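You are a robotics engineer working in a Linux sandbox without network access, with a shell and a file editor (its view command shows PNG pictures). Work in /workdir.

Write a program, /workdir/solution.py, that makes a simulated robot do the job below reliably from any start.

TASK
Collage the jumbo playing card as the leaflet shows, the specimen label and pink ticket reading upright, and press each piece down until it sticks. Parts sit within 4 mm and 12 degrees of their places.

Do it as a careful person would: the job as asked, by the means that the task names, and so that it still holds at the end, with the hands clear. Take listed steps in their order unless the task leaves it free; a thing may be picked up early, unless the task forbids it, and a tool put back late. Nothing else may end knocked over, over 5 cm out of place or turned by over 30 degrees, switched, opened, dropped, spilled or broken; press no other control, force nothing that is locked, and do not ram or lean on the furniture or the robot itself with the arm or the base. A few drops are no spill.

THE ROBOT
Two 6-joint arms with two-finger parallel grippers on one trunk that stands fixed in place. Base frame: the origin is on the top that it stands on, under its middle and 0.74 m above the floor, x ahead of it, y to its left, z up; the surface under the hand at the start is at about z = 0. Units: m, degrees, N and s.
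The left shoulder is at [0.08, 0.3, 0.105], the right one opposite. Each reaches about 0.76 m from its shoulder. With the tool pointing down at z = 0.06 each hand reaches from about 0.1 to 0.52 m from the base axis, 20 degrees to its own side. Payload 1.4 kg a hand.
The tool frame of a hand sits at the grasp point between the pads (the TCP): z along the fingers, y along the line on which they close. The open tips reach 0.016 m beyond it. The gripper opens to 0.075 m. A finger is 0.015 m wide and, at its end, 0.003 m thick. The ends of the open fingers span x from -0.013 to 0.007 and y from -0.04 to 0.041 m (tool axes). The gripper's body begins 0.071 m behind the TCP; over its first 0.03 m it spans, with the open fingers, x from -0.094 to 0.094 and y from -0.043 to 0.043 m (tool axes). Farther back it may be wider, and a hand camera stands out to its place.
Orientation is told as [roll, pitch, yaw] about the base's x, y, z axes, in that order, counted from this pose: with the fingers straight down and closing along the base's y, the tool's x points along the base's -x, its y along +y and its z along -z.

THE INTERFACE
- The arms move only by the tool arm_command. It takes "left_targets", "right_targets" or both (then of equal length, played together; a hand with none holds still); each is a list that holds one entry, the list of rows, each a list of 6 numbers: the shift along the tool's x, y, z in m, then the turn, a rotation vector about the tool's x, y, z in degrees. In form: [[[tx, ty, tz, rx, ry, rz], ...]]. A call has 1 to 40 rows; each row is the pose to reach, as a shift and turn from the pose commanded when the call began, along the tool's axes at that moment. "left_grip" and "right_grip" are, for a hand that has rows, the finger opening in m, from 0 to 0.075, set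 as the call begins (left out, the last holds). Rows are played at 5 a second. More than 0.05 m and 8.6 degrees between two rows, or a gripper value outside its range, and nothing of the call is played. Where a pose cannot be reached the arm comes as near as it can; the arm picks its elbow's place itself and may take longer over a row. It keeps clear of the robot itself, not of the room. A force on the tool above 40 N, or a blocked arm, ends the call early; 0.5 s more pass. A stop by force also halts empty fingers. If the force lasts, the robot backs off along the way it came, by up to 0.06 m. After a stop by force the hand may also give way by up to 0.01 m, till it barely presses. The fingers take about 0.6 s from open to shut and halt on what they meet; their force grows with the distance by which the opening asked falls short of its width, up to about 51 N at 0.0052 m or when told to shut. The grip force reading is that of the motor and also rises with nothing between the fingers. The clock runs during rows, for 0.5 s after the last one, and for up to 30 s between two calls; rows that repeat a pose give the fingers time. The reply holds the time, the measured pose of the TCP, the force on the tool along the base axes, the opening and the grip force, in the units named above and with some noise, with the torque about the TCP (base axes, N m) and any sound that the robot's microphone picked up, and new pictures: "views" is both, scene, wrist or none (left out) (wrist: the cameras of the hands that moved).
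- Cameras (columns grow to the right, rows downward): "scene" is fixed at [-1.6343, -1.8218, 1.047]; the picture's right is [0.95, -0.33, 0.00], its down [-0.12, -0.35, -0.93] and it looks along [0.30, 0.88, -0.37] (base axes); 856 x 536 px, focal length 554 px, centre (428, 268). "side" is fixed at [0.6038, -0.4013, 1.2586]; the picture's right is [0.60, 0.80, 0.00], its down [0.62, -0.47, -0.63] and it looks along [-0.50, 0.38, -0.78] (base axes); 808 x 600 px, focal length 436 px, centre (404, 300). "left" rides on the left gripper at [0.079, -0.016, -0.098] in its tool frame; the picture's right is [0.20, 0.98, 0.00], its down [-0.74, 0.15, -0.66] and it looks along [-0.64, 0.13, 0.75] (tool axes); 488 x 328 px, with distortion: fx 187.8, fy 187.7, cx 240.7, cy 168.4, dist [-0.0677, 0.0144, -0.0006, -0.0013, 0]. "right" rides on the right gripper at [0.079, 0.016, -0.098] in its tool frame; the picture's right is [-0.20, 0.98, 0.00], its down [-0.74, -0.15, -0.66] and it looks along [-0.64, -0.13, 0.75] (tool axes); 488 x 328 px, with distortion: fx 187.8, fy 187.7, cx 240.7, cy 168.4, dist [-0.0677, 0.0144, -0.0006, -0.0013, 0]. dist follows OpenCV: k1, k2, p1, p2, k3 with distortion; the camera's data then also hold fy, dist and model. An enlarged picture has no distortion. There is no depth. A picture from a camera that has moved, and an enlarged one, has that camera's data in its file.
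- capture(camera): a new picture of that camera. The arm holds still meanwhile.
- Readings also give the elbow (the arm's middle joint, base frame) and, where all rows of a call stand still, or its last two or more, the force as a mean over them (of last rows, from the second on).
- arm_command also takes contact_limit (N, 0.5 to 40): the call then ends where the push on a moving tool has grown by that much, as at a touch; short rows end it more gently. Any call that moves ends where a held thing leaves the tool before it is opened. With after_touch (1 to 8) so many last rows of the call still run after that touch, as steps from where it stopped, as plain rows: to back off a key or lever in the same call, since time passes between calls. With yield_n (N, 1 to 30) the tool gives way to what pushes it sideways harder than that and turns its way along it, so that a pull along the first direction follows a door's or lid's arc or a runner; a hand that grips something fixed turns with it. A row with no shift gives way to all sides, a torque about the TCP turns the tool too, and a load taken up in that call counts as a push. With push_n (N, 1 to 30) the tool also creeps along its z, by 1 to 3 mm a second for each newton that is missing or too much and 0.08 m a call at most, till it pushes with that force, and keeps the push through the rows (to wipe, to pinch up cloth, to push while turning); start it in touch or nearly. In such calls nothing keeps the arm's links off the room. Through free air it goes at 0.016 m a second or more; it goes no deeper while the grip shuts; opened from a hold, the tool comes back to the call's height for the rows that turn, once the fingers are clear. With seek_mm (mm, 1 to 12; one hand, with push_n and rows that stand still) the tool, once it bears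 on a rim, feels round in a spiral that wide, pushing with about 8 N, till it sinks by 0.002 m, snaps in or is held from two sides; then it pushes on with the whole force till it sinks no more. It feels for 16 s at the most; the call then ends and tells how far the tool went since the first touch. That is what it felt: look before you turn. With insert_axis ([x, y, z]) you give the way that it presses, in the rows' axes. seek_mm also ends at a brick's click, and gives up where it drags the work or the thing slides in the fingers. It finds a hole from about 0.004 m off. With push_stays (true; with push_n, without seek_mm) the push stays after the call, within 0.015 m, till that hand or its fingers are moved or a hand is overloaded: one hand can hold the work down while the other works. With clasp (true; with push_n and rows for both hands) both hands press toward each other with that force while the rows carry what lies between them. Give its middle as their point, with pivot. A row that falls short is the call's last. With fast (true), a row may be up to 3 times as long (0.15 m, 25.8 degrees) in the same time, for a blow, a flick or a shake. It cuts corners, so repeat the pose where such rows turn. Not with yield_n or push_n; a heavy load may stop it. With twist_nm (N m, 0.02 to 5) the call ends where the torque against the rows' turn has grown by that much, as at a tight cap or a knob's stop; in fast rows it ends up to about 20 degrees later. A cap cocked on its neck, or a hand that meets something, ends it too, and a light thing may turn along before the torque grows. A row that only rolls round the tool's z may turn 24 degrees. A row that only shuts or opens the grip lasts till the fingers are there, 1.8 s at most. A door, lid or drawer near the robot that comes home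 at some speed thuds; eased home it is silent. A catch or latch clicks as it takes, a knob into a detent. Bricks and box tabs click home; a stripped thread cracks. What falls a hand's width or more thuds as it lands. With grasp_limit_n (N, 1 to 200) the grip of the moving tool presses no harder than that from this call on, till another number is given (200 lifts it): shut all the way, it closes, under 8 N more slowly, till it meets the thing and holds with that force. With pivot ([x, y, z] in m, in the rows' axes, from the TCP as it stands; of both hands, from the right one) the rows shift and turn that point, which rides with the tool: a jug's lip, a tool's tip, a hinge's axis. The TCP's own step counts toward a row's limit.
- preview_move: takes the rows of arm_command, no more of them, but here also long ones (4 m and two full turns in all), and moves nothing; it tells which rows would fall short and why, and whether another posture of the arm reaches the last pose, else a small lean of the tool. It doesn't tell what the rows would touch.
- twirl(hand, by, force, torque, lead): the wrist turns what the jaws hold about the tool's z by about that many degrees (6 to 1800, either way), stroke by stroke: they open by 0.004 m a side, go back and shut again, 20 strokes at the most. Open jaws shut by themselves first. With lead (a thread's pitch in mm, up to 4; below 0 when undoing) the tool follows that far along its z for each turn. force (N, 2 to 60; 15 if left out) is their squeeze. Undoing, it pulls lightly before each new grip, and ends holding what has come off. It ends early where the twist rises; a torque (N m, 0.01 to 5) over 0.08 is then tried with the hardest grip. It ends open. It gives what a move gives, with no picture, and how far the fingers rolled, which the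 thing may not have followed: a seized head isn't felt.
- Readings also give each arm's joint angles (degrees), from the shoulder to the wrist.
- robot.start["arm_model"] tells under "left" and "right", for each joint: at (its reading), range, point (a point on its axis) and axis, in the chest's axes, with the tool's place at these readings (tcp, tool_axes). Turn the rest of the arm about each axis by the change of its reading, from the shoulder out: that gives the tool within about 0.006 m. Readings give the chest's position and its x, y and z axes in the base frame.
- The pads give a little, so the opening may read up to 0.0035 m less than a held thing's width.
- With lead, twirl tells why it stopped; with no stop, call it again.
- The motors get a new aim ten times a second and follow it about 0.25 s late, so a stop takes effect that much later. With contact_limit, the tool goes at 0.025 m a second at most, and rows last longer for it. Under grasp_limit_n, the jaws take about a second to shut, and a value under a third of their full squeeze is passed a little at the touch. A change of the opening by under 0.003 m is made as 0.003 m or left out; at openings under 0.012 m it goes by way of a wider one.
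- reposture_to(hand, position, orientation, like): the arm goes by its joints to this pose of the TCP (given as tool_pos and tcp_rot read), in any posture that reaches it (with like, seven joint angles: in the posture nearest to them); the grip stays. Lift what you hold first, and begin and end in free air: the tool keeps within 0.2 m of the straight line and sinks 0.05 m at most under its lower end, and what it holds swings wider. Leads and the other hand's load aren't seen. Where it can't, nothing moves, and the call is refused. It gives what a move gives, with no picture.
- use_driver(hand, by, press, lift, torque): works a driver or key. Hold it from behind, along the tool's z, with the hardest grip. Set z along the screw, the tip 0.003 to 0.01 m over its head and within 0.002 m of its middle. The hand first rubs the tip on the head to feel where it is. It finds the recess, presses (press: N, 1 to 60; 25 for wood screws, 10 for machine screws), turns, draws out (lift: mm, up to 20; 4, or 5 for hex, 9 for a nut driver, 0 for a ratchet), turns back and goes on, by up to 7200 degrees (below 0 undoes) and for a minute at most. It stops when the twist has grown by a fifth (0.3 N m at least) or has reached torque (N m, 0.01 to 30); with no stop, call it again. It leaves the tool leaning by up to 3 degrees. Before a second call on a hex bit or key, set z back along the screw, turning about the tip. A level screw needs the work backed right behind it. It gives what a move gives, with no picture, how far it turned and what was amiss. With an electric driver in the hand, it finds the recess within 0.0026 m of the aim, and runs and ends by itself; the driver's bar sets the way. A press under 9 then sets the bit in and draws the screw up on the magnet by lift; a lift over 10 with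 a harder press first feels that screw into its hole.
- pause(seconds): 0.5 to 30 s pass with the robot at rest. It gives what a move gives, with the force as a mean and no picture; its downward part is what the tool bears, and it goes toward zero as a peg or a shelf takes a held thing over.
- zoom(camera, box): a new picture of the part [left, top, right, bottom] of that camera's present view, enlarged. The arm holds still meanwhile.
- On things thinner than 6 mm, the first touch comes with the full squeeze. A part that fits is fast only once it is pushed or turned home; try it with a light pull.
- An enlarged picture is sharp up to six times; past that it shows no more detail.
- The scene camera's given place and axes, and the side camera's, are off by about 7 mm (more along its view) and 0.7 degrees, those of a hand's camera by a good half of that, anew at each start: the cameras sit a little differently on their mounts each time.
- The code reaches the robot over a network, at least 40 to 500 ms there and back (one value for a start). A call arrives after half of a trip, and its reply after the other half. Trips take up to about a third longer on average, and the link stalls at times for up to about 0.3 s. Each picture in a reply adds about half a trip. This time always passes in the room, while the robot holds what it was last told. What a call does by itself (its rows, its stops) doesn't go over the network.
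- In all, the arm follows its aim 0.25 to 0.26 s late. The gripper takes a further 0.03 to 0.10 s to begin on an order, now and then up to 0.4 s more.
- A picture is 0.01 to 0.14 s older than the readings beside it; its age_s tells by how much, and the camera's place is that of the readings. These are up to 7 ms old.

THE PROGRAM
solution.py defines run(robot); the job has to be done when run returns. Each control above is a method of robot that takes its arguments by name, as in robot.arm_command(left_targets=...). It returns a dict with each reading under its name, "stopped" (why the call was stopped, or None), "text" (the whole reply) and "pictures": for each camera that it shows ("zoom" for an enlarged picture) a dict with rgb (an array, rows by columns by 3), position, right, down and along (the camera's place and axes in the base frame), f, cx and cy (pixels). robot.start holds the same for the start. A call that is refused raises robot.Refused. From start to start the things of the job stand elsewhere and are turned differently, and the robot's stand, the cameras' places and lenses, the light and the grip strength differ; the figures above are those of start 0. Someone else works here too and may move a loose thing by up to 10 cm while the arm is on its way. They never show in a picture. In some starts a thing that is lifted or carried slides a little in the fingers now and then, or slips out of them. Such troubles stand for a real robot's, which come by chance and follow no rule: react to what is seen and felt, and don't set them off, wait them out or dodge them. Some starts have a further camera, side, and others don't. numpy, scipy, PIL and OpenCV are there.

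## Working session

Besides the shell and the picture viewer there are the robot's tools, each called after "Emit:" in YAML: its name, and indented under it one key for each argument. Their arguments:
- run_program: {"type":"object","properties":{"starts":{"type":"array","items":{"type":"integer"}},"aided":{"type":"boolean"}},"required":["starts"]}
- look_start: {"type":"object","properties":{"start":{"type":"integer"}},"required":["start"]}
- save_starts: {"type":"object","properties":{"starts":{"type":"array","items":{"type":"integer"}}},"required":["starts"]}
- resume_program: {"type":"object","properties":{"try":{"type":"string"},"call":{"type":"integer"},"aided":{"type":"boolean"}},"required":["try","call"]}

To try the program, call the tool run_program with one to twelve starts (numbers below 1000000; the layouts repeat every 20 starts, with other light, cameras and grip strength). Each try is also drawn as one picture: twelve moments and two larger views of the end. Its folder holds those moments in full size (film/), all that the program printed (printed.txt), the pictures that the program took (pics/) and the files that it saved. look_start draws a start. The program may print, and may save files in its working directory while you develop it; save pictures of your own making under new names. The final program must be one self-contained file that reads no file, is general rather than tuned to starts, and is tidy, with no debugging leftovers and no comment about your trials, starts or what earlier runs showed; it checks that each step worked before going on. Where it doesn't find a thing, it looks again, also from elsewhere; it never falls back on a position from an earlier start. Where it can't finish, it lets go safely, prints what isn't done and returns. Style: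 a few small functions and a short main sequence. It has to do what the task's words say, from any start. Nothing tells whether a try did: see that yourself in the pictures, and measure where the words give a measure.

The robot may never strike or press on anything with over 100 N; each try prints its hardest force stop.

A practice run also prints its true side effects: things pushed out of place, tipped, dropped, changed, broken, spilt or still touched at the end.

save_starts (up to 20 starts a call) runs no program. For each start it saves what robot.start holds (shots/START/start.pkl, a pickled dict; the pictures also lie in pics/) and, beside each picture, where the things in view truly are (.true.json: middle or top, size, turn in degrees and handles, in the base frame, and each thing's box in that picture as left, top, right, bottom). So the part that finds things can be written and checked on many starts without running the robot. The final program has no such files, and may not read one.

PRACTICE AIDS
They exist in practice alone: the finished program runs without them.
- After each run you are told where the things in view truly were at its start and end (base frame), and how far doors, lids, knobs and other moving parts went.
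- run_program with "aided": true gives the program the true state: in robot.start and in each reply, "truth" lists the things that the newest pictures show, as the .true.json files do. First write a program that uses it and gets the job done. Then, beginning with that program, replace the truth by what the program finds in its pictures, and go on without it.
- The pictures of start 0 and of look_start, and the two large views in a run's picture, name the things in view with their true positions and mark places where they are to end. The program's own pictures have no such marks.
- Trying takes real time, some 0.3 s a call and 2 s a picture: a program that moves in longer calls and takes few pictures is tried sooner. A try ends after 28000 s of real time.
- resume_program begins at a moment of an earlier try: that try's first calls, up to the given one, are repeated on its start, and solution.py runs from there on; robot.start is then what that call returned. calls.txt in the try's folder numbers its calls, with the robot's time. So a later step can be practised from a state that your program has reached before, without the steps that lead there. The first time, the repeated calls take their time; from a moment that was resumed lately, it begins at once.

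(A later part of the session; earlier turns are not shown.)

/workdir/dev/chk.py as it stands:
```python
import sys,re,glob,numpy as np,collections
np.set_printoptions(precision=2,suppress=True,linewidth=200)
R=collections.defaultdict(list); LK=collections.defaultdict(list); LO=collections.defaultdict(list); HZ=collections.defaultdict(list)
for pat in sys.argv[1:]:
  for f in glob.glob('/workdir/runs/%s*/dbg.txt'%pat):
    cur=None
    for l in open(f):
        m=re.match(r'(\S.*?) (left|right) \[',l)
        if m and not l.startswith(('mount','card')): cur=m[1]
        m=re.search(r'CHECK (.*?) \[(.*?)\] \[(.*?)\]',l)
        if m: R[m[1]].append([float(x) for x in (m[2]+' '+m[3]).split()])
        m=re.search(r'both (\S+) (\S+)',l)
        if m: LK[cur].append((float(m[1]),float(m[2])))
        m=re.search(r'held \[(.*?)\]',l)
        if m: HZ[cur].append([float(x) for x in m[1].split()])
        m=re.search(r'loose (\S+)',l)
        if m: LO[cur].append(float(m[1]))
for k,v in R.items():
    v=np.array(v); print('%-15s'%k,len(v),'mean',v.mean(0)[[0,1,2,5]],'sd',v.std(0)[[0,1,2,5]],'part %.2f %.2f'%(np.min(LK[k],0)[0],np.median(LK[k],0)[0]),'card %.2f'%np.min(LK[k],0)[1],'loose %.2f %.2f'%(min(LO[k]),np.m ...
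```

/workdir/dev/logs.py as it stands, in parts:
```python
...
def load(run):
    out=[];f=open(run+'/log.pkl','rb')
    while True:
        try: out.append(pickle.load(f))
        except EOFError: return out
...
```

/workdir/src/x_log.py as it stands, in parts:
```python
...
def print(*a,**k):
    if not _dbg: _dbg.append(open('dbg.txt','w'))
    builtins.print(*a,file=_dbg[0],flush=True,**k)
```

Emit:
run_program:
  starts: [21,23,26,27,28,29]

```text
start 21: the program ran to its end; ended at 802 s after 464 calls; force stops 0; side effects: none; picture: runs/022_start21/film.png
truly, at the start (base frame, m): sky panel middle [0.435, 0.16, 0.02], turned -90.0 degrees; blue script strip middle [0.435, 0.25, 0.02], turned -90.0 degrees; lace border middle [0.265, 0.185, 0.02], turned -90.0 degrees; specimen label middle [0.33, 0.16, 0.02], turned -90.0 degrees; pink ticket middle [0.33, 0.24, 0.02], turned -90.0 degrees; finch cutout middle [0.45, -0.104, 0.02], turned -90.0 degrees; large cornflower middle [0.45, -0.185, 0.02], turned -90.0 degrees; bird number label middle [0.29, 0.3, 0.02], turned 0.0 degrees; wing cutout middle [0.36, -0.105, 0.02], turned -70.0 degrees; small white flower middle [0.36, -0.175, 0.02], turned -90.0 degrees; yellow flower center middle [0.36, -0.24, 0.02], turned -90.0 degrees; king of clubs card middle [0.365, 0.02, 0.011], turned -90.0 degrees; collage project board middle [0.365, 0.02, 0.009], turned -90.0 degrees; collage leaflet middle [0.63, 0.012, 0.133], turned -90.0 degrees
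truly, at the end (base frame, m): sky panel middle [0.378, 0.013, 0.014], turned -90.0 degrees; blue script strip middle [0.369, 0.052, 0.014], turned -90.0 degrees; lace border middle [0.31, 0.021, 0.014], turned -90.0 degrees; specimen label middle [0.325, 0.042, 0.014], turned -89.0 degrees; pink ticket middle [0.326, 0.007, 0.014], turned -90.0 degrees; finch cutout middle [0.402, 0.011, 0.018], turned -90.0 degrees; large cornflower middle [0.366, 0.013, 0.018], turned -90.0 degrees; leaf cutout middle [0.342, 0.027, 0.018], turned -98.0 degrees; leaf cutout middle [0.343, -0.003, 0.018], turned -82.0 degrees; bird number label middle [0.381, 0.053, 0.018], turned 0.0 degrees; wing cutout middle [0.401, 0.011, 0.022], turned -50.0 degrees; small white flower middle [0.365, 0.012, 0.022], turned -90.0 degrees; yellow flower center middle [0.367, 0.012, 0.026], turned -90.0 degrees; king of clubs card middle [0.364, 0.021, 0.011], turned -90.0 degrees; collage project board middle [0.365, 0.02, 0.009], turned -90.0 degrees

start 23: the program ran to its end; ended at 812 s after 449 calls; force stops 0; side effects: none; picture: runs/022_start23/film.png
truly, at the start (base frame, m): sky panel middle [0.435, 0.21, 0.02], turned -90.0 degrees; blue script strip middle [0.435, 0.3, 0.02], turned -90.0 degrees; specimen label middle [0.33, 0.21, 0.02], turned -90.0 degrees; pink ticket middle [0.33, 0.29, 0.02], turned -90.0 degrees; finch cutout middle [0.45, -0.054, 0.02], turned -90.0 degrees; large cornflower middle [0.45, -0.135, 0.02], turned -90.0 degrees; bird number label middle [0.29, 0.35, 0.02], turned 0.0 degrees; wing cutout middle [0.36, -0.055, 0.02], turned -70.0 degrees; small white flower middle [0.36, -0.125, 0.02], turned -90.0 degrees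; yellow flower center middle [0.36, -0.19, 0.02], turned -90.0 degrees; king of clubs card middle [0.365, 0.07, 0.011], turned -90.0 degrees; collage project board middle [0.365, 0.07, 0.009], turned -90.0 degrees; collage leaflet middle [0.633, 0.089, 0.133], turned -89.0 degrees; theater project board middle [0.56, 0.07, -0.205], turned -90.0 degrees
truly, at the end (base frame, m): sky panel middle [0.357, 0.146, 0.014], turned -84.0 degrees; blue script strip middle [0.345, 0.185, 0.014], turned -84.0 degrees; specimen label middle [0.302, 0.17, 0.014], turned -84.0 degrees; pink ticket middle [0.306, 0.136, 0.014], turned -84.0 degrees; finch cutout middle [0.381, 0.148, 0.018], turned -84.0 degrees; large cornflower middle [0.345, 0.144, 0.018], turned -84.0 degrees; bird number label middle [0.24, 0.423, 0.02], turned 6.0 degrees; king of clubs card middle [0.343, 0.153, 0.011], turned -84.0 degrees; collage project board middle [0.343, 0.152, 0.009], turned -84.0 degrees

start 26: the program ran to its end; ended at 973 s after 492 calls; force stops 0; side effects: none; picture: runs/022_start26/film.png
truly, at the start (base frame, m): sky panel middle [0.435, 0.16, 0.02], turned -90.0 degrees; blue script strip middle [0.435, 0.25, 0.02], turned -90.0 degrees; lace border middle [0.265, 0.185, 0.02], turned -90.0 degrees; specimen label middle [0.33, 0.16, 0.02], turned -90.0 degrees; pink ticket middle [0.33, 0.24, 0.02], turned -90.0 degrees; finch cutout middle [0.45, -0.104, 0.02], turned -90.0 degrees; large cornflower middle [0.45, -0.185, 0.02], turned -90.0 degrees; bird number label middle [0.29, 0.3, 0.02], turned 0.0 degrees; wing cutout middle [0.36, -0.105, 0.02], turned -70.0 degrees; small white flower middle [0.36, -0.175, 0.02], turned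 -90.0 degrees; yellow flower center middle [0.36, -0.24, 0.02], turned -90.0 degrees; king of clubs card middle [0.365, 0.02, 0.011], turned -90.0 degrees; collage project board middle [0.365, 0.02, 0.009], turned -90.0 degrees; grooved wall middle [0.49, -0.314, -0.167], turned 90.0 degrees; collage leaflet middle [0.636, 0.074, 0.133], turned -90.0 degrees
truly, at the end (base frame, m): sky panel middle [0.378, 0.013, 0.014], turned -90.0 degrees; blue script strip middle [0.37, 0.052, 0.014], turned -90.0 degrees; lace border middle [0.31, 0.021, 0.014], turned -90.0 degrees; specimen label middle [0.325, 0.042, 0.014], turned -90.0 degrees; pink ticket middle [0.325, 0.007, 0.014], turned -90.0 degrees; finch cutout middle [0.402, 0.011, 0.018], turned -90.0 degrees; large cornflower middle [0.366, 0.012, 0.018], turned -90.0 degrees; leaf cutout middle [0.342, 0.0, 0.018], turned -82.0 degrees; leaf cutout middle [0.342, 0.027, 0.018], turned -98.0 degrees; bird number label middle [0.382, 0.052, 0.018], turned 0.0 degrees; wing cutout middle [0.399, 0.011, 0.022], turned -50.0 degrees; small white flower middle [0.366, 0.012, 0.022], turned -90.0 degrees; yellow flower center middle [0.366, 0.012, 0.026], turned -91.0 degrees; grooved wall middle [0.49, -0.314, -0.167], turned 90.0 degrees; king of clubs card middle [0.364, 0.021, 0.011], turned -90.0 degrees; collage project board middle [0.365, 0.02, 0.009], turned -90.0 degrees

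start 27: the program ran to its end; ended at 829 s after 484 calls; force stops 0; side effects: none; picture: runs/022_start27/film.png
truly, at the start (base frame, m): sky panel middle [0.385, 0.06, 0.02], turned -90.0 degrees; blue script strip middle [0.385, 0.15, 0.02], turned -90.0 degrees; lace border middle [0.215, 0.085, 0.02], turned -90.0 degrees; specimen label middle [0.28, 0.06, 0.02], turned -90.0 degrees; finch cutout middle [0.4, -0.204, 0.02], turned -90.0 degrees; large cornflower middle [0.4, -0.285, 0.02], turned -90.0 degrees; bird number label middle [0.24, 0.2, 0.02], turned 0.0 degrees; small white flower middle [0.31, -0.275, 0.02], turned -90.0 degrees; yellow flower center middle [0.31, -0.34, 0.02], turned -90.0 degrees; king of clubs card middle [0.315, -0.08, 0.011], turned -90.0 degrees; collage project board middle [0.315, -0.08, 0.009], turned -90.0 degrees; collage leaflet middle [0.585, -0.08, 0.133], turned -90.0 degrees
truly, at the end (base frame, m): sky panel middle [0.327, -0.087, 0.014], turned -90.0 degrees; blue script strip middle [0.321, -0.049, 0.014], turned -90.0 degrees; lace border middle [0.26, -0.078, 0.014], turned -90.0 degrees; specimen label middle [0.276, -0.058, 0.014], turned -90.0 degrees; pink ticket middle [0.276, -0.093, 0.014], turned -90.0 degrees; finch cutout middle [0.352, -0.087, 0.018], turned -90.0 degrees; large cornflower middle [0.317, -0.088, 0.018], turned -90.0 degrees; leaf cutout middle [0.293, -0.073, 0.018], turned -98.0 degrees; leaf cutout middle [0.293, -0.102, 0.018], turned -82.0 degrees; bird number label middle [0.332, -0.047, 0.018], turned 0.0 degrees; wing cutout middle [0.351, -0.088, 0.022], turned -50.0 degrees; small white flower middle [0.317, -0.088, 0.022], turned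 -89.0 degrees; yellow flower center middle [0.316, -0.087, 0.026], turned -90.0 degrees; king of clubs card middle [0.314, -0.08, 0.011], turned -90.0 degrees; collage project board middle [0.315, -0.08, 0.009], turned -90.0 degrees

start 28: the program ran to its end; ended at 1041 s after 520 calls; force stops 0; side effects: none; picture: runs/022_start28/film.png
truly, at the start (base frame, m): sky panel middle [0.435, 0.11, 0.02], turned -90.0 degrees; blue script strip middle [0.435, 0.2, 0.02], turned -90.0 degrees; lace border middle [0.265, 0.135, 0.02], turned -90.0 degrees; specimen label middle [0.33, 0.11, 0.02], turned -90.0 degrees; pink ticket middle [0.33, 0.19, 0.02], turned -90.0 degrees; finch cutout middle [0.45, -0.154, 0.02], turned -90.0 degrees; large cornflower middle [0.45, -0.235, 0.02], turned -90.0 degrees; bird number label middle [0.29, 0.25, 0.02], turned 0.0 degrees; wing cutout middle [0.36, -0.155, 0.02], turned -70.0 degrees; small white flower middle [0.36, -0.225, 0.02], turned -90.0 degrees; yellow flower center middle [0.36, -0.29, 0.02], turned -90.0 degrees; king of clubs card middle [0.365, -0.03, 0.011], turned -90.0 degrees; collage project board middle [0.365, -0.03, 0.009], turned -90.0 degrees; collage leaflet middle [0.635, -0.03, 0.133], turned -90.0 degrees
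truly, at the end (base frame, m): sky panel middle [0.377, -0.038, 0.014], turned -90.0 degrees; blue script strip middle [0.37, 0.003, 0.014], turned -90.0 degrees; lace border middle [0.31, -0.03, 0.014], turned -90.0 degrees; specimen label middle [0.325, -0.008, 0.014], turned -90.0 degrees; pink ticket middle [0.325, -0.043, 0.014], turned -90.0 degrees; finch cutout middle [0.402, -0.039, 0.018], turned -90.0 degrees; large cornflower middle [0.367, -0.038, 0.018], turned -90.0 degrees; leaf cutout middle [0.343, -0.024, 0.018], turned -98.0 degrees; leaf cutout middle [0.343, -0.053, 0.018], turned -82.0 degrees; bird number label middle [0.382, 0.002, 0.018], turned 0.0 degrees; wing cutout middle [0.398, -0.04, 0.022], turned -50.0 degrees; small white flower middle [0.367, -0.037, 0.022], turned -90.0 degrees; yellow flower center middle [0.366, -0.037, 0.026], turned -90.0 degrees; king of clubs card middle [0.364, -0.03, 0.011], turned -90.0 degrees; collage project board middle [0.365, -0.03, 0.009], turned -90.0 degrees

start 29: the program ran to its end; ended at 761 s after 456 calls; force stops 0; side effects: none; picture: runs/022_start29/film.png
truly, at the start (base frame, m): sky panel middle [0.435, 0.16, 0.02], turned -90.0 degrees; blue script strip middle [0.435, 0.25, 0.02], turned -90.0 degrees; lace border middle [0.265, 0.185, 0.02], turned -90.0 degrees; specimen label middle [0.33, 0.16, 0.02], turned -90.0 degrees; pink ticket middle [0.33, 0.24, 0.02], turned -90.0 degrees; finch cutout middle [0.45, -0.104, 0.02], turned -90.0 degrees; large cornflower middle [0.45, -0.185, 0.02], turned -90.0 degrees; bird number label middle [0.29, 0.3, 0.02], turned 0.0 degrees; wing cutout middle [0.36, -0.105, 0.02], turned -70.0 degrees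; small white flower middle [0.36, -0.175, 0.02], turned -90.0 degrees; yellow flower center middle [0.36, -0.24, 0.02], turned -90.0 degrees; king of clubs card middle [0.365, 0.02, 0.011], turned -90.0 degrees; collage project board middle [0.365, 0.02, 0.009], turned -90.0 degrees; collage leaflet middle [0.635, 0.02, 0.133], turned -90.0 degrees
truly, at the end (base frame, m): sky panel middle [0.378, 0.013, 0.014], turned -90.0 degrees; blue script strip middle [0.37, 0.053, 0.014], turned -90.0 degrees; lace border middle [0.311, 0.02, 0.014], turned -90.0 degrees; specimen label middle [0.326, 0.042, 0.014], turned -90.0 degrees; pink ticket middle [0.326, 0.006, 0.014], turned -90.0 degrees; finch cutout middle [0.401, 0.012, 0.018], turned -90.0 degrees; large cornflower middle [0.366, 0.013, 0.018], turned -90.0 degrees; leaf cutout middle [0.343, -0.001, 0.018], turned -82.0 degrees; leaf cutout middle [0.343, 0.027, 0.018], turned -98.0 degrees; bird number label middle [0.382, 0.052, 0.018], turned 0.0 degrees; wing cutout middle [0.401, 0.012, 0.022], turned -50.0 degrees; small white flower middle [0.368, 0.012, 0.022], turned -90.0 degrees; yellow flower center middle [0.366, 0.012, 0.026], turned -90.0 degrees; king of clubs card middle [0.364, 0.021, 0.011], turned -90.0 degrees; collage project board middle [0.365, 0.02, 0.009], turned -90.0 degrees
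```

```bash
cd /workdir; grep -nE "TROUBLE|CUT" runs/022*/dbg.txt | cut -c1-260; python dev/chk.py 022; head -40 runs/022_start23/dbg.txt | cut -c1-170
```

```text
runs/022_start23/dbg.txt:167:TROUBLE finch the hand does not get to it
runs/022_start23/dbg.txt:187:TROUBLE finch the press did not bear on it
runs/022_start23/dbg.txt:188:CUT None t: 804.6
runs/022_start26/dbg.txt:139:TROUBLE leaf it lies askew
runs/022_start28/dbg.txt:121:TROUBLE leaf it lies askew
sky panel       12 mean [-0.27  0.16 -0.17  0.03] sd [0.57 0.39 0.05 0.11] part 0.94 0.96 card 0.95 loose 0.95 0.96 heldz 3.3 0.5
lace border     12 mean [-0.02 -0.21 -0.18 -0.  ] sd [0.7  0.38 0.11 0.13] part 0.93 0.97 card 0.92 loose 0.93 0.98 heldz 3.2 0.5
script strip    12 mean [-0.32  0.19 -0.36  0.25] sd [0.46 0.55 0.1  0.2 ] part 0.89 0.93 card 0.93 loose 0.96 0.97 heldz 3.2 0.7
pink ticket     12 mean [ 0.24  0.13 -0.23  0.16] sd [0.37 0.32 0.16 0.18] part 0.95 0.97 card 0.96 loose 0.98 0.98 heldz 4.0 0.4
specimen label  12 mean [-0.22 -0.32  0.07  0.27] sd [0.23 0.33 0.08 0.29] part 0.95 0.97 card 0.97 loose 0.97 0.98 heldz 3.2 0.4
leaf            26 mean [ 0.76 -0.09  0.38 -0.1 ] sd [1.26 0.55 0.38 0.24] part 0.92 0.97 card 0.94 loose 0.96 0.98 heldz 3.3 0.6
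cornflower      12 mean [0.29 0.08 0.2  0.05] sd [0.35 0.37 0.15 0.1 ] part 0.93 0.96 card 0.87 loose 0.96 0.97 heldz 3.1 0.5
finch           11 mean [0.07 0.23 0.16 0.07] sd [0.53 0.51 0.13 0.18] part 0.93 0.96 card 0.90 loose 0.94 0.97 heldz 3.0 0.7
wing            10 mean [ 0.26 -0.31  0.05 -0.06] sd [1.03 0.97 0.13 0.1 ] part 0.95 0.98 card 0.89 loose 0.98 0.98 heldz 3.6 0.5
number label    10 mean [-0.29  0.23  0.13 -0.12] sd [0.52 0.38 0.61 0.51] part 0.87 0.96 card 0.80 loose 0.96 0.97 heldz 3.3 0.4
white flower    10 mean [ 0.15  0.15  0.47 -0.08] sd [0.48 0.69 0.7  0.15] part 0.88 0.93 card 0.87 loose 0.92 0.95 heldz 3.8 0.5
yellow centre   10 mean [0.28 0.22 0.34 0.09] sd [0.52 0.2  0.47 0.27] part 0.73 0.89 card 0.87 loose 0.89 0.92 heldz 3.5 0.8
mount left [0.9 1.5 0.7] 0.99
  spot playing card 0.78 0.97 [369.   57.6   3.5] -91.7 3.0
card left [365.4  60.2   0. ] -91.69915119135463 error [-0.1  3.  -0. ]
mount right [0.9 0.4 3.8] 0.97
  spot playing card 0.68 0.97 [361.8  79.7   9.2] -88.1 2.4
card right [360.2  76.6   0. ] -88.09068530598495 error [-1.   2.2  0. ]
  spot sky panel 0.86 0.97 [437.2 205.1   8.8] -91.6 0.7
  spot lace border 0.92 0.99 [267.8 234.8   9.8] -91.6 0.7
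  spot script strip 0.85 0.98 [440.3 295.1   9.5] -91.7 0.6
  spot pink ticket 0.74 0.99 [334.3 287.9  10.4] -91.8 0.3
  spot specimen label 0.83 0.99 [332.  208.    9.3] -92.1 0.3
  spot finch 0.49 0.16 [299.4 107.9   4. ] 4.2 5.5
  spot wing 0.43 0.21 [299.4 347.9   9.6] 3.3 2.4
  spot number label 0.67 0.97 [296.2 349.   11. ] -1.7 0.8
  spot white flower 0.48 0.15 [405.  100.6  10. ] -148.7 2.6
sky panel left [ 0.  0. 90.] call 23
   loose 0.96 [438.  206.4   9.6] -91.7 tilt 0.5 moved [0.8 1.3 0.8]
   loose 0.96 [438.  205.1   9.3] -91.9 tilt 0.4 moved [-0.1 -1.3 -0.2]
   pick gap [ 0.3 -1.  -8.9]
   loose 0.96 [438.  205.7   9.3] -91.8 tilt 0.4 moved [ 0.   0.6 -0. ]
   pick gap [-1.1  0.9 -0.8]
   loose 0.96 [438.2 205.6   9.2] -91.8 tilt 0.4 moved [ 0.2 -0.1 -0.1]
   pick gap [ 0.4 -0.1 -0.2]
   grip 55.5 56.00000000000001 7.6
   both 0.94 0.98 card moved [ 1.4 -0.3 -0. ] fix [-0.4  0.2  0.2] held [ 0.5 -0.1  3.3] [  0.6   0.2 -90. ] lift 3.5 gap [  2.   -0.2 -15.6]
   both 0.94 0.96 card moved [-0.3 -0.3 -0. ] fix [-0.2  0.1  0.1] held [ 0.5 -0.1  3.3] [  0.6   0.2 -90. ] lift 3.5 gap [-0.3 -1.6 -3.9]
   both 0.94 0.97 card moved [-0.1 -0.1 -0. ] fix [ 0.2 -0.1 -0.1] held [ 0.4 -0.1  3.3] [  0.6   0.2 -90. ] lift 3.5 gap [-0.3  0.  -0.9]
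   both 0.96 0.98 card moved [0.6 0.2 0.1] fix [-0.2 -0.2  0.2] 
   CHECK sky panel [ 0.   0.3 -0.1] [-0.1 -0.2  0. ]
   press 26 [ 2.8 -1.3 14.5] [ 0.5 -2.  -2.1]
   both 0.96 0.98 card moved [-0.7 -1.4 -0.2] fix [-0.1 -0.   0. ] 
   CHECK sky panel [ 0.   0.3 -0.1] [-0.  -0.2  0.1]
lace border left [0. 0. 0.] call 61
   loose 0.94 [267.7 225.6  10.1] -91.8 tilt 0.4 moved [-1.8 -7.8  0.3]
   loose 0.98 [267.9 224.7   9.8] -91.7 tilt 0.2 moved [ 0.2 -0.9 -0.2]
   pick gap [ -0.9  -0.3 -10.8]
   loose 0.98 [267.4 223.9   9.7] -91.9 tilt 0.2 moved [-0.5 -0.8 -0.1]
   pick gap [ 0.3 -0.8 -0.1]
   grip 11.5 12.0 11.1
   both 0.94 0.95 card moved [-1.6 -5.1  0.3] fix [-0.6  0.1 -0.3] held [ 0.9 -0.1  3.2] [ 0.1  0.  -0.1] lift 3.5 gap [ -1.   -5.2 -16.3]
```

View /workdir/runs/022_start23/film.png

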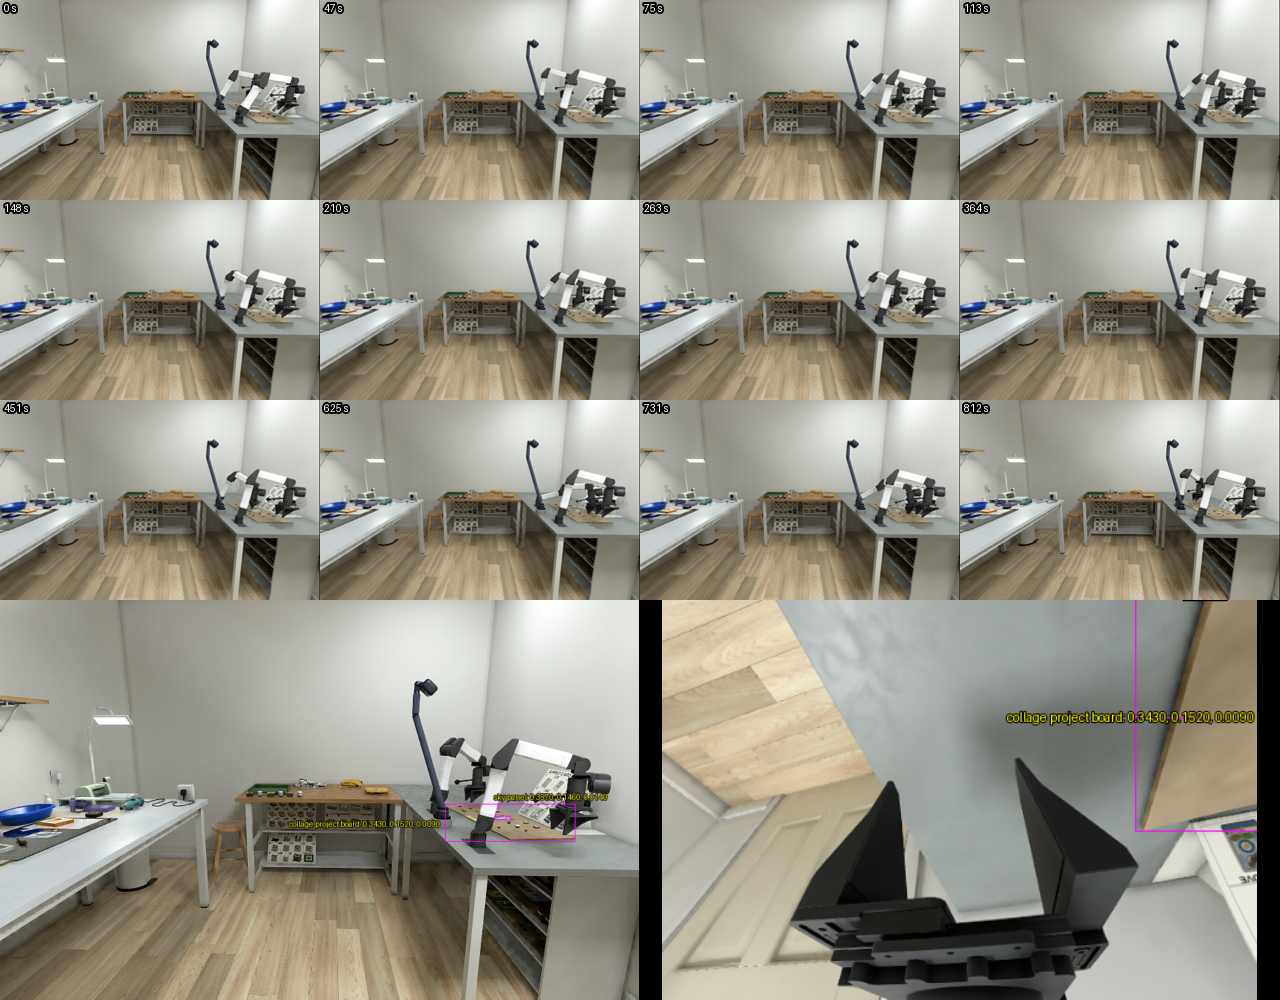

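```bash
cd /workdir; sed -n '143,200p' runs/022_start23/dbg.txt | cut -c1-250; echo; sed -n '127,156p' runs/022_start26/dbg.txt | cut -c1-170; cat dev/logs.py
```

```text
   pick gap [1.4 0.8 0.7]
   loose 0.98 [ 449.9 -130.5    5.3] -87.9 tilt 0.9 moved [-0.4  0.1 -0. ]
   pick gap [ 0.3  0.4 -0.3]
   grip 31.8 33.0 9.6
   both 0.97 0.94 card moved [-1.  -5.3 -0. ] fix [2.1 0.1 0.4] held [-0.   0.   3.1] [ -0.3  -0.8 -54.3] lift 4.9 gap [ -0.9  -5.1 -18.6]
   both 0.97 0.94 card moved [-0.4  1.6  0.1] fix [-0.1 -0.1  0.1] held [-0.  -0.   3.1] [ -0.4  -1.  -54.4] lift 5.0 gap [-0.3  1.6 -4.9]
   both 0.97 0.93 card moved [-0.4  0.2  0.1] fix [-0.3 -0.  -0. ] held [ 0. -0.  3.] [ -0.4  -1.  -54.4] lift 5.0 gap [ 0.6  0.9 -0.3]
   both 0.98 0.93 card moved [-0.3 -0.1  0. ] fix [ 0.4  0.  -0. ] 
   CHECK cornflower [ 0.8 -0.7  0.3] [-0.1 -0.1  0.1]
   press 26 [ 3.1  1.3 14.3] [-1.   0.9 -2.4]
   both 0.98 0.94 card moved [ 0.2  0.6 -0.1] fix [ 0.1  0.1 -0. ] 
   CHECK cornflower [ 0.8 -0.7  0.2] [-0.1 -0.1  0.1]
finch left [  4.4 -11.5  41.8] call 328
   loose 0.94 [453.9 -70.7  16. ] -91.4 tilt 0.8 moved [7.5 0.1 6.9]
   loose 0.97 [452.  -71.4  16.2] -91.7 tilt 0.3 moved [-1.9 -0.7  0.2]
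   pick gap [-1.8 -0.2 -8.5]
   loose 0.97 [453.3 -72.4  15.3] -91.7 tilt 0.2 moved [ 1.3 -1.  -0.9]
   pick gap [ -1.6   2.3 -16.2]
   loose 0.96 [454.1 -73.1  16.9] -91.6 tilt 0.3 moved [ 0.8 -0.6  1.6]
   pick gap [ 1.9 -1.3  7. ]
   loose 0.97 [455.2 -74.6  17.8] -91.6 tilt 0.4 moved [ 1.1 -1.5  0.9]
   pick gap [ 1.1 -0.3 -2.6]
   loose 0.97 [453.3 -71.1  16.4] -91.5 tilt 0.4 moved [-1.9  3.4 -1.5]
   pick gap [-2.7  3.3 -3.8]
TROUBLE finch the hand does not get to it
finch left [  6.6 -17.2  41.6] call 386
   loose 0.96 [452.9 -71.1  17.3] -91.5 tilt 0.4 moved [-0.4  0.1  0.9]
   loose 0.97 [453.4 -70.8  16.8] -91.4 tilt 0.4 moved [ 0.5  0.2 -0.4]
   pick gap [ 0.9  0.8 -9.7]
   loose 0.96 [452.5 -71.6  17. ] -91.6 tilt 0.5 moved [-1.  -0.8  0.1]
   pick gap [ 0.2 -1.7  2.8]
   loose 0.96 [452.9 -71.3  16.8] -91.6 tilt 0.4 moved [ 0.5  0.3 -0.2]
   pick gap [ 0.1 -0.2 -0.8]
   grip 18.5 21.309955650045293 12.2
   both 0.93 0.95 card moved [5.3 1.2 0.2] fix [-4.4 -0.4  0.7] held [1.8 2.6 3.5] [ -6.7  16.7 -40.6] lift 3.5 gap [  6.6   0.7 -12.5]
   both 0.93 0.94 card moved [0.3 0.8 0.1] fix [ 0.1 -0.   0.1] held [2.1 2.7 3.2] [ -6.7  16.5 -40.7] lift 3.5 gap [ 0.5  1.1 -3. ]
   both 0.93 0.94 card moved [-0.7 -0.9 -0.2] fix [-0.3  0.  -0. ] held [2.1 2.7 3. ] [ -6.7  16.4 -40.6] lift 3.5 gap [-0.4 -1.3  0.8]
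   both 0.93 0.94 card moved [0.2 0.4 0.1] fix [ 0.3 -0.   0. ] held [2.1 2.7 3. ] [ -6.7  16.4 -40.6] lift 3.5 gap [ 0.9  0.7 -0. ]
   both 0.93 0.94 card moved [-0.4 -0.4 -0.1] fix [-0.1 -0.   0. ] held [2.2 2.7 3. ] [ -6.7  16.4 -40.6] lift 3.5 gap [ 0.  -0.3 -0. ]
   both 0.96 0.95 card moved [-0.2 -0.3 -0. ] fix [-0.3  0.   0. ] 
   CHECK finch [-0.1  0.3  0.2] [-0.1 -0.2 -0.1]
   press 26 [ 3.2 -2.9 12.9] [ 0.5 -0.2 -6.6]
   press 36 [ 1.7 -1.9 20.2] [ 1.1 -0.3 -7.6]
   press 46 [ 0.4 -1.3 23.6] [ 2.3 -0.5 -7.6]
TROUBLE finch the press did not bear on it
CUT None t: 804.6
left_tool_pos: [0.407, 0.0486, 0.0389]
left_tcp_rot: [3.6, -7.4, -51.2]
left_wrist_force: [0.5, 0.6, 0.7]
left_mean force: [0.4, 0.02, 1.08]
left_torque: [0.01, -0.01, -0.01]
left_width: 0.01
left_gripper_force: 0.1
left_joint angles: [38.0, 39.1, 0.0, 70.9, 62.0, 91.8, -13.1]
left_elbow: [0.207, 0.185, 0.3099]
left hand out of reach, approached as far as the arm can: row 1 (row 1: the arm can't take that pose from this posture; short by 0.0 m and 4.0 degrees)
right_tool_pos: [0.2968, -0.4404, 0.1217]
right_tcp_rot: [-0.4, -3.0, -0.2]

   loose 0.97 [ 264.2 -102.9    4. ] -89.0 tilt 4.6 moved [-1.   3.7 -3.5]
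   loose 0.97 [ 263.8 -102.3    4.3] -88.8 tilt 4.4 moved [-0.4  0.5  0.3]
   pick gap [ 0.   0.4 -7.8]
   loose 0.98 [ 263.9 -101.8    4.3] -88.7 tilt 4.3 moved [0.1 0.5 0. ]
   pick gap [0.5 0.1 0.8]
   grip 11.2 12.0 7.1
   both 0.94 0.97 card moved [-1.9  0.6  0.1] fix [ 0.1  0.4 -0.3] held [ 0.3 -0.7  3.8] [   0.2   -0.2 -180. ] lift 3.5 gap [ -1.3   0.9 -16.4]
   both 0.94 0.97 card moved [0.1 0.2 0.1] fix [ 0.2 -0.1  0.1] held [ 0.7 -0.8  3.3] [   0.2   -0.1 -179.9] lift 3.5 gap [ 0.3 -0.4 -5.3]
   both 0.94 0.97 card moved [ 0.3 -0.3 -0.1] fix [ 0.1 -0.  -0. ] held [ 0.  -0.6  4.3] [   0.1    0.  -179.9] lift 3.5 gap [ 0.9  0.8 -2. ]
   both 0.95 0.97 card moved [ 0.3  0.1 -0. ] fix [-0.2 -0.1  0.1] held [-0.  -0.6  4.3] [   0.1    0.1 -179.9] lift 3.5 gap [ 0.7  0.1 -0.6]
   both 0.98 0.98 card moved [-0.1 -0.1  0. ] fix [-0.2  0.1 -0. ] 
   CHECK leaf [ 4.2 -1.   0.5] [-0.1  0.2 -0.9]
TROUBLE leaf it lies askew
leaf left [0. 0. 0.] call 265
   loose 0.98 [344.7 -10.6   8.5] -85.0 tilt 0.3 moved [ 3.7 -0.4 -0.1]
   loose 0.98 [344.4 -10.6   8.5] -85.1 tilt 0.2 moved [-0.2  0.   0.1]
   pick gap [ 0.4  0.5 -8.8]
   loose 0.98 [344.6 -10.5   8.9] -85.1 tilt 0.3 moved [0.2 0.1 0.4]
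   pick gap [ 0.2 -0.9  0.5]
   grip 11.0 12.0 16.0
   both 0.97 0.96 card moved [ 3.5 -1.6  0.1] fix [-0.3  0.2 -0.4] held [ 1.2 -0.3  3.4] [-0.1 -0.3  0. ] lift 3.5 gap [  4.    0.2 -15.9]
   both 0.97 0.96 card moved [-0.4  0.8  0. ] fix [ 0.2 -0.  -0.1] held [ 1.3 -0.3  3.2] [-0.1 -0.6  0. ] lift 3.5 gap [ 1.1 -0.  -3.9]
   both 0.97 0.96 card moved [ 0.1 -0.2 -0. ] fix [ 0.2  0.  -0. ] held [ 1.6 -0.2  2.8] [-0.2 -0.9 -0. ] lift 3.5 gap [ 1.2 -0.2 -0.4]
   both 0.97 0.96 card moved [-0.2 -0.2 -0. ] fix [-0.2 -0.  -0. ] held [ 1.9 -0.1  2.4] [-0.3 -1.2 -0.1] lift 3.5 gap [ 0.1 -0.5  1.3]
   both 0.98 0.97 card moved [-0.2 -0.4 -0.1] fix [-0.   0.   0.1] 
   CHECK leaf [-1.2 -0.4  0.3] [-0.1 -0.3  0.1]
   press 26 [ 0.3 -3.3 14.6] [-1.5  1.9 -2.1]
   both 0.98 0.97 card moved [0.8 0.8 0.1] fix [ 0.1 -0.   0. ] 
   CHECK leaf [-1.1 -0.4  0.2] [-0.1 -0.3  0.1]
cornflower right [ 0.  0. 90.] call 301
import pickle,glob,json,cv2,os
from kin import *
np.set_printoptions(precision=4,suppress=True,linewidth=220)
def load(run):
    out=[];f=open(run+'/log.pkl','rb')
    while True:
        try: out.append(pickle.load(f))
        except EOFError: return out
def read(r,s): return pose(r[s+'_tool_pos'],rpy(*r[s+'_tcp_rot']))
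def qread(r,s): return np.array(r[s+'_joint angles'])[J]
def pics(run):
    """(call, tag, side, pic, last reading)"""
    L=load(run); files=sorted(glob.glob(run+'/pics/*.png')); out=[]; last=L[0][4]; it=[f for f in files if not os.path.basename(f).startswith('000')]
    for n,tag,name,kw,r in L:
        if 'left_tool_pos' in r: last=r
        for c,p in r['pictures'].items():
            if n==0: f=run+f'/pics/000_{c}.png'
            else:
                f=[x for x in it if x.endswith(f'_{c}.png')][0]; it.remove(f)
            p=dict(p); p['rgb']=cv2.imread(f)[...,::-1].copy()
            out.append((n,tag,kw.get('camera',c),p,last))
    return out
```

```bash
cd /workdir/dev; cat > ll.py <<'E'
# ll.py RUN lo hi side : brief list of calls
from logs import *
import sys
np.set_printoptions(precision=1,suppress=True,linewidth=220)
L=load('../runs/'+sys.argv[1]); s=sys.argv[4]
for n,t,nm,k,r in L[int(sys.argv[2]):int(sys.argv[3])]:
    if nm=='zoom' : print(n,'zoom'); continue
    rows=k.get(s+'_targets',[[]])[0]
    print(n,nm[:7],'t%.0f'%r['t'],len(rows),np.array(r[s+'_tool_pos'])*1e3,np.array(r[s+'_tcp_rot']),'F',np.array(r[s+'_wrist_force']),'w%.1f'%(r[s+'_width']*1e3),np.array(r[s+'_joint angles'])[J],r['stopped'] or '',[l for l in r['text'].split('\n') if ':' not in l[:24] or 'sound' in l][:2] or '')
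E
python ll.py 022_start23 328 352 left; python ll.py 022_start23 436 460 left; ls ../runs/022_start23/film; cat ../runs/022_start23/printed.txt | head; python -c "
from logs import *
m=load('../runs/022_start23')[0][4]['arm_model']['left']; print(m['range'])"
```

```text
328 arm_com t603 0 [297.4 438.6 122.6] [ 1.6 -2.9  0. ] F [ 0.4  0.  -0.2] w75.1 [-26.1   6.   98.4  72.3  90.2 -26.1]  ["right joints allow a turn about the tool's z of: [150.0, -90.0]"]
329 arm_com t609 29 [435.3 -68.9  48. ] [  0.  -17.3 -50.5] F [-2.1  2.  -1.7] w42.2 [44.4 61.3 29.  72.5 88.2 -5.8]  ["left joints allow a turn about the tool's z of: [110.0, -120.0]"]
330 zoom
331 arm_com t611 4 [443.1 -62.1  38.1] [  0.6 -17.8 -49.5] F [-1.9  1.4 -2.1] w42.2 [43.5 59.  35.8 67.4 88.7 -5.7]  ["left joints allow a turn about the tool's z of: [110.0, -120.0]"]
332 arm_com t613 4 [442.1 -60.9  38. ] [  0.7 -17.3 -49.5] F [ 4.6 -4.4  0.4] w42.2 [43.5 59.2 35.3 68.1 88.9 -5.7]  ["left joints allow a turn about the tool's z of: [110.0, -120.0]"]
333 arm_com t614 4 [447.1 -65.3  50. ] [  1.  -19.5 -49.5] F [-3.9  3.7 -2.1] w42.2 [43.5 58.8 33.7 68.  88.9 -5.7]  ["left joints allow a turn about the tool's z of: [110.0, -120.0]"]
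334 arm_com t616 4 [444.6 -62.8  41.4] [  0.7 -18.3 -49.4] F [ 1.1  0.2 -0.1] w42.2 [43.4 59.1 34.9 67.8 88.8 -5.7]  ["left joints allow a turn about the tool's z of: [110.0, -120.0]"]
335 arm_com t618 4 [444.2 -63.3  46.8] [  0.7 -18.6 -49.5] F [ 4.3 -4.4  1.4] w42.2 [43.5 58.8 34.2 68.4 88.8 -5.7]  ["left joints allow a turn about the tool's z of: [110.0, -120.0]"]
336 arm_com t620 4 [447.8 -67.3  56. ] [  1.  -20.3 -49.7] F [-1.4  1.2 -1.4] w42.2 [43.6 58.6 32.8 68.3 88.9 -5.7]  ["left joints allow a turn about the tool's z of: [110.0, -120.0]"]
337 arm_com t621 4 [446.1 -66.2  53.2] [  0.9 -20.  -49.6] F [-5.2  4.8 -1.5] w42.2 [43.6 57.9 34.6 67.4 88.8 -5.7]  ["left joints allow a turn about the tool's z of: [110.0, -120.0]"]
338 arm_com t623 4 [444.6 -64.6  47.5] [  0.8 -18.8 -49.6] F [-3.4  3.5 -2.1] w42.2 [43.6 58.8 34.1 68.3 88.8 -5.7]  ["left joints allow a turn about the tool's z of: [110.0, -120.0]"]
339 zoom
340 arm_com t625 5 [446.4 -68.2  45.5] [  0.7 -18.3 -49.8] F [-0.5  1.3 -0.4] w42.2 [43.7 63.5 25.3 72.9 88.8 -5.7]  ["left joints allow a turn about the tool's z of: [110.0, -120.0]"]
341 arm_com t627 4 [451.  -72.6  62.3] [  1.  -20.8 -49.9] F [-3.7  3.5  0.1] w42.2 [43.7 63.5 21.8 73.8 88.8 -5.7]  ["left joints allow a turn about the tool's z of: [110.0, -120.0]"]
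342 arm_com t629 7 [446.6 -68.7  51. ] [  0.8 -18.7 -49.8] F [ 1.8 -1.3  0.8] w42.2 [43.8 63.7 23.9 73.8 88.8 -5.7]  ["left joints allow a turn about the tool's z of: [110.0, -120.0]"]
343 arm_com t630 4 [444.3 -66.2  34.4] [  0.5 -16.7 -49.7] F [ 2.4 -2.8 -0.3] w42.2 [43.7 64.7 25.4 73.2 88.8 -5.7]  ["left joints allow a turn about the tool's z of: [110.0, -120.0]"]
344 arm_com t632 4 [442.5 -64.6  35.5] [  0.6 -16.3 -49.7] F [ 0.   0.8 -0.7] w42.2 [43.8 64.1 26.2 73.3 89.  -5.7]  ["left joints allow a turn about the tool's z of: [110.0, -120.0]"]
345 arm_com t634 4 [443.  -65.3  33.9] [  0.6 -16.6 -49.8] F [ 0.4 -0.5  0.2] w42.2 [43.8 63.6 27.6 72.1 88.9 -5.7]  ["left joints allow a turn about the tool's z of: [110.0, -120.0]"]
346 arm_com t635 4 [445.  -67.5  43.3] [  0.8 -17.7 -49.8] F [ 0.7 -1.4  0.7] w42.2 [43.8 63.7 25.4 73.2 88.9 -5.7]  ["left joints allow a turn about the tool's z of: [110.0, -120.0]"]
347 arm_com t637 4 [447.2 -70.   58.2] [  0.9 -19.9 -49.9] F [-5.3  4.8  0.1] w42.2 [43.8 61.6 26.3 72.2 88.9 -5.7]  ["left joints allow a turn about the tool's z of: [110.0, -120.0]"]
348 zoom
349 arm_com t639 5 [442.1 -64.5  30.4] [  0.5 -15.5 -49.7] F [ 1.5 -5.8 21.2] w42.2 [43.8 66.2 23.2 75.1 88.9 -5.7]  ["left joints allow a turn about the tool's z of: [110.0, -120.0]"]
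350 arm_com t641 4 [446.9 -68.1  47.3] [  0.8 -18.3 -49.7] F [-2.9  2.2 -0.6] w42.2 [43.7 64.2 23.6 73.9 88.9 -5.7]  ["left joints allow a turn about the tool's z of: [110.0, -120.0]"]
351 arm_com t642 4 [446.4 -68.3  47.2] [  0.8 -18.1 -49.8] F [-3.8  3.3 -0.9] w42.2 [43.7 64.9 22.1 74.8 88.9 -5.7]  ["left joints allow a turn about the tool's z of: [110.0, -120.0]"]
436 arm_com t778 11 [405.5  46.5  50.5] [  1.6  -3.4 -50.9] F [ 0.2 -0.3 -0.1] w33.7 [ 37.9  44.   60.2  72.1  90.8 -13. ]  ["left joints allow a turn about the tool's z of: [100.0, -130.0]"]
437 arm_com t780 6 [405.   46.4  50.7] [  1.6  -3.3 -51. ] F [ 0.9 -0.5  0.4] w0.0 [ 38.   44.   60.2  72.2  90.8 -13. ]  ["left joints allow a turn about the tool's z of: [100.0, -130.0]"]
438 arm_com t781 4 [404.6  46.6  46.1] [  1.6  -3.2 -50.9] F [-2.3  1.8 -0.5] w0.0 [ 38.   44.1  61.1  71.4  90.8 -13. ]  ["left joints allow a turn about the tool's z of: [100.0, -130.0]"]
439 arm_com t783 4 [407.7  44.4  45. ] [  1.6  -3.5 -51.1] F [ 1.4 -0.9 -0.1] w0.0 [ 38.   44.8  60.1  71.3  90.8 -13.1]  ["left joints allow a turn about the tool's z of: [100.0, -130.0]"]
440 arm_com t784 4 [407.9  44.6  45.2] [  1.7  -3.6 -51. ] F [ 2.1 -2.2  1. ] w0.0 [ 37.9  44.7  60.1  71.3  90.8 -13.1]  ["left joints allow a turn about the tool's z of: [100.0, -130.0]"]
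441 arm_com t786 4 [404.2  48.   44. ] [  1.5  -2.9 -50.9] F [-0.1 -0.6 -1.7] w0.0 [ 37.8  44.2  61.5  71.2  90.8 -13.1]  ["left joints allow a turn about the tool's z of: [100.0, -130.0]"]
442 arm_com t788 4 [404.8  47.8  44.4] [  1.5  -3.  -51. ] F [-2.3  0.2 -0.7] w0.0 [ 37.8  44.2  61.4  71.2  90.8 -13.1]  ["left joints allow a turn about the tool's z of: [100.0, -130.0]"]
443 arm_com t789 4 [405.1  47.1  44.7] [  1.7  -3.2 -51. ] F [ 0.3  0.1 -0.2] w0.0 [ 37.9  44.2  61.2  71.1  90.9 -13.1]  ["left joints allow a turn about the tool's z of: [100.0, -130.0]"]
444 arm_com t793 15 [405.5  46.3  35.4] [  1.9  -4.  -51.1] F [ 3.2 -2.9 12.9] w0.0 [ 38.   43.4  64.6  67.7  90.9 -13. ]  ["left joints allow a turn about the tool's z of: [100.0, -130.0]"]
445 arm_com t797 18 [405.4  46.7  34.4] [  2.3  -5.3 -51.1] F [ 1.7 -1.9 20.2] w0.0 [ 38.   41.8  67.4  65.1  91.  -13. ]  ["left joints allow a turn about the tool's z of: [100.0, -130.0]"]
446 arm_com t802 21 [405.6  47.1  34.2] [  2.9  -7.2 -51.1] F [ 0.4 -1.3 23.6] w0.0 [ 38.   39.5  71.2  61.5  91.2 -13. ]  ["left joints allow a turn about the tool's z of: [100.0, -130.0]"]
447 arm_com t805 6 [407.   48.6  38.9] [  3.6  -7.4 -51.2] F [0.5 0.6 0.7] w10.0 [ 38.   39.1  70.9  62.   91.8 -13.1]  ["left hand out of reach, approached as far as the arm can: row 1 (row 1: the arm can't take that pose from this posture; short by 0.0 m and 4.0 degrees)", "left joints allow a turn about the tool's z of: [100.0, -130.0]"]
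448 arm_com t807 6 [406.3  48.6  37.3] [  4.4 -10.6 -51.3] F [-4.   3.1 10.9] w10.0 [ 38.   35.5  77.2  56.   91.9 -13. ]  ["left joints allow a turn about the tool's z of: [100.0, -130.0]"]
449 arm_com t812 24 [295.2 437.2  61.1] [ 1.6 -2.6 -0.4] F [0.  0.1 0.5] w74.7 [-26.    7.4 110.9  58.6  90.3 -26.4]  ["left joints allow a turn about the tool's z of: [90.0, -150.0]"]
00_0s.png
01_47s.png
02_75s.png
03_113s.png
04_148s.png
05_210s.png
06_263s.png
07_364s.png
08_451s.png
09_625s.png
10_731s.png
11_812s.png
[[-148.0, 173.0], [-88.0, 118.0], [0.0, 0.0], [2.0, 175.0], [-88.0, 88.0], [2.0, 178.0], [-118.0, 118.0]]
```

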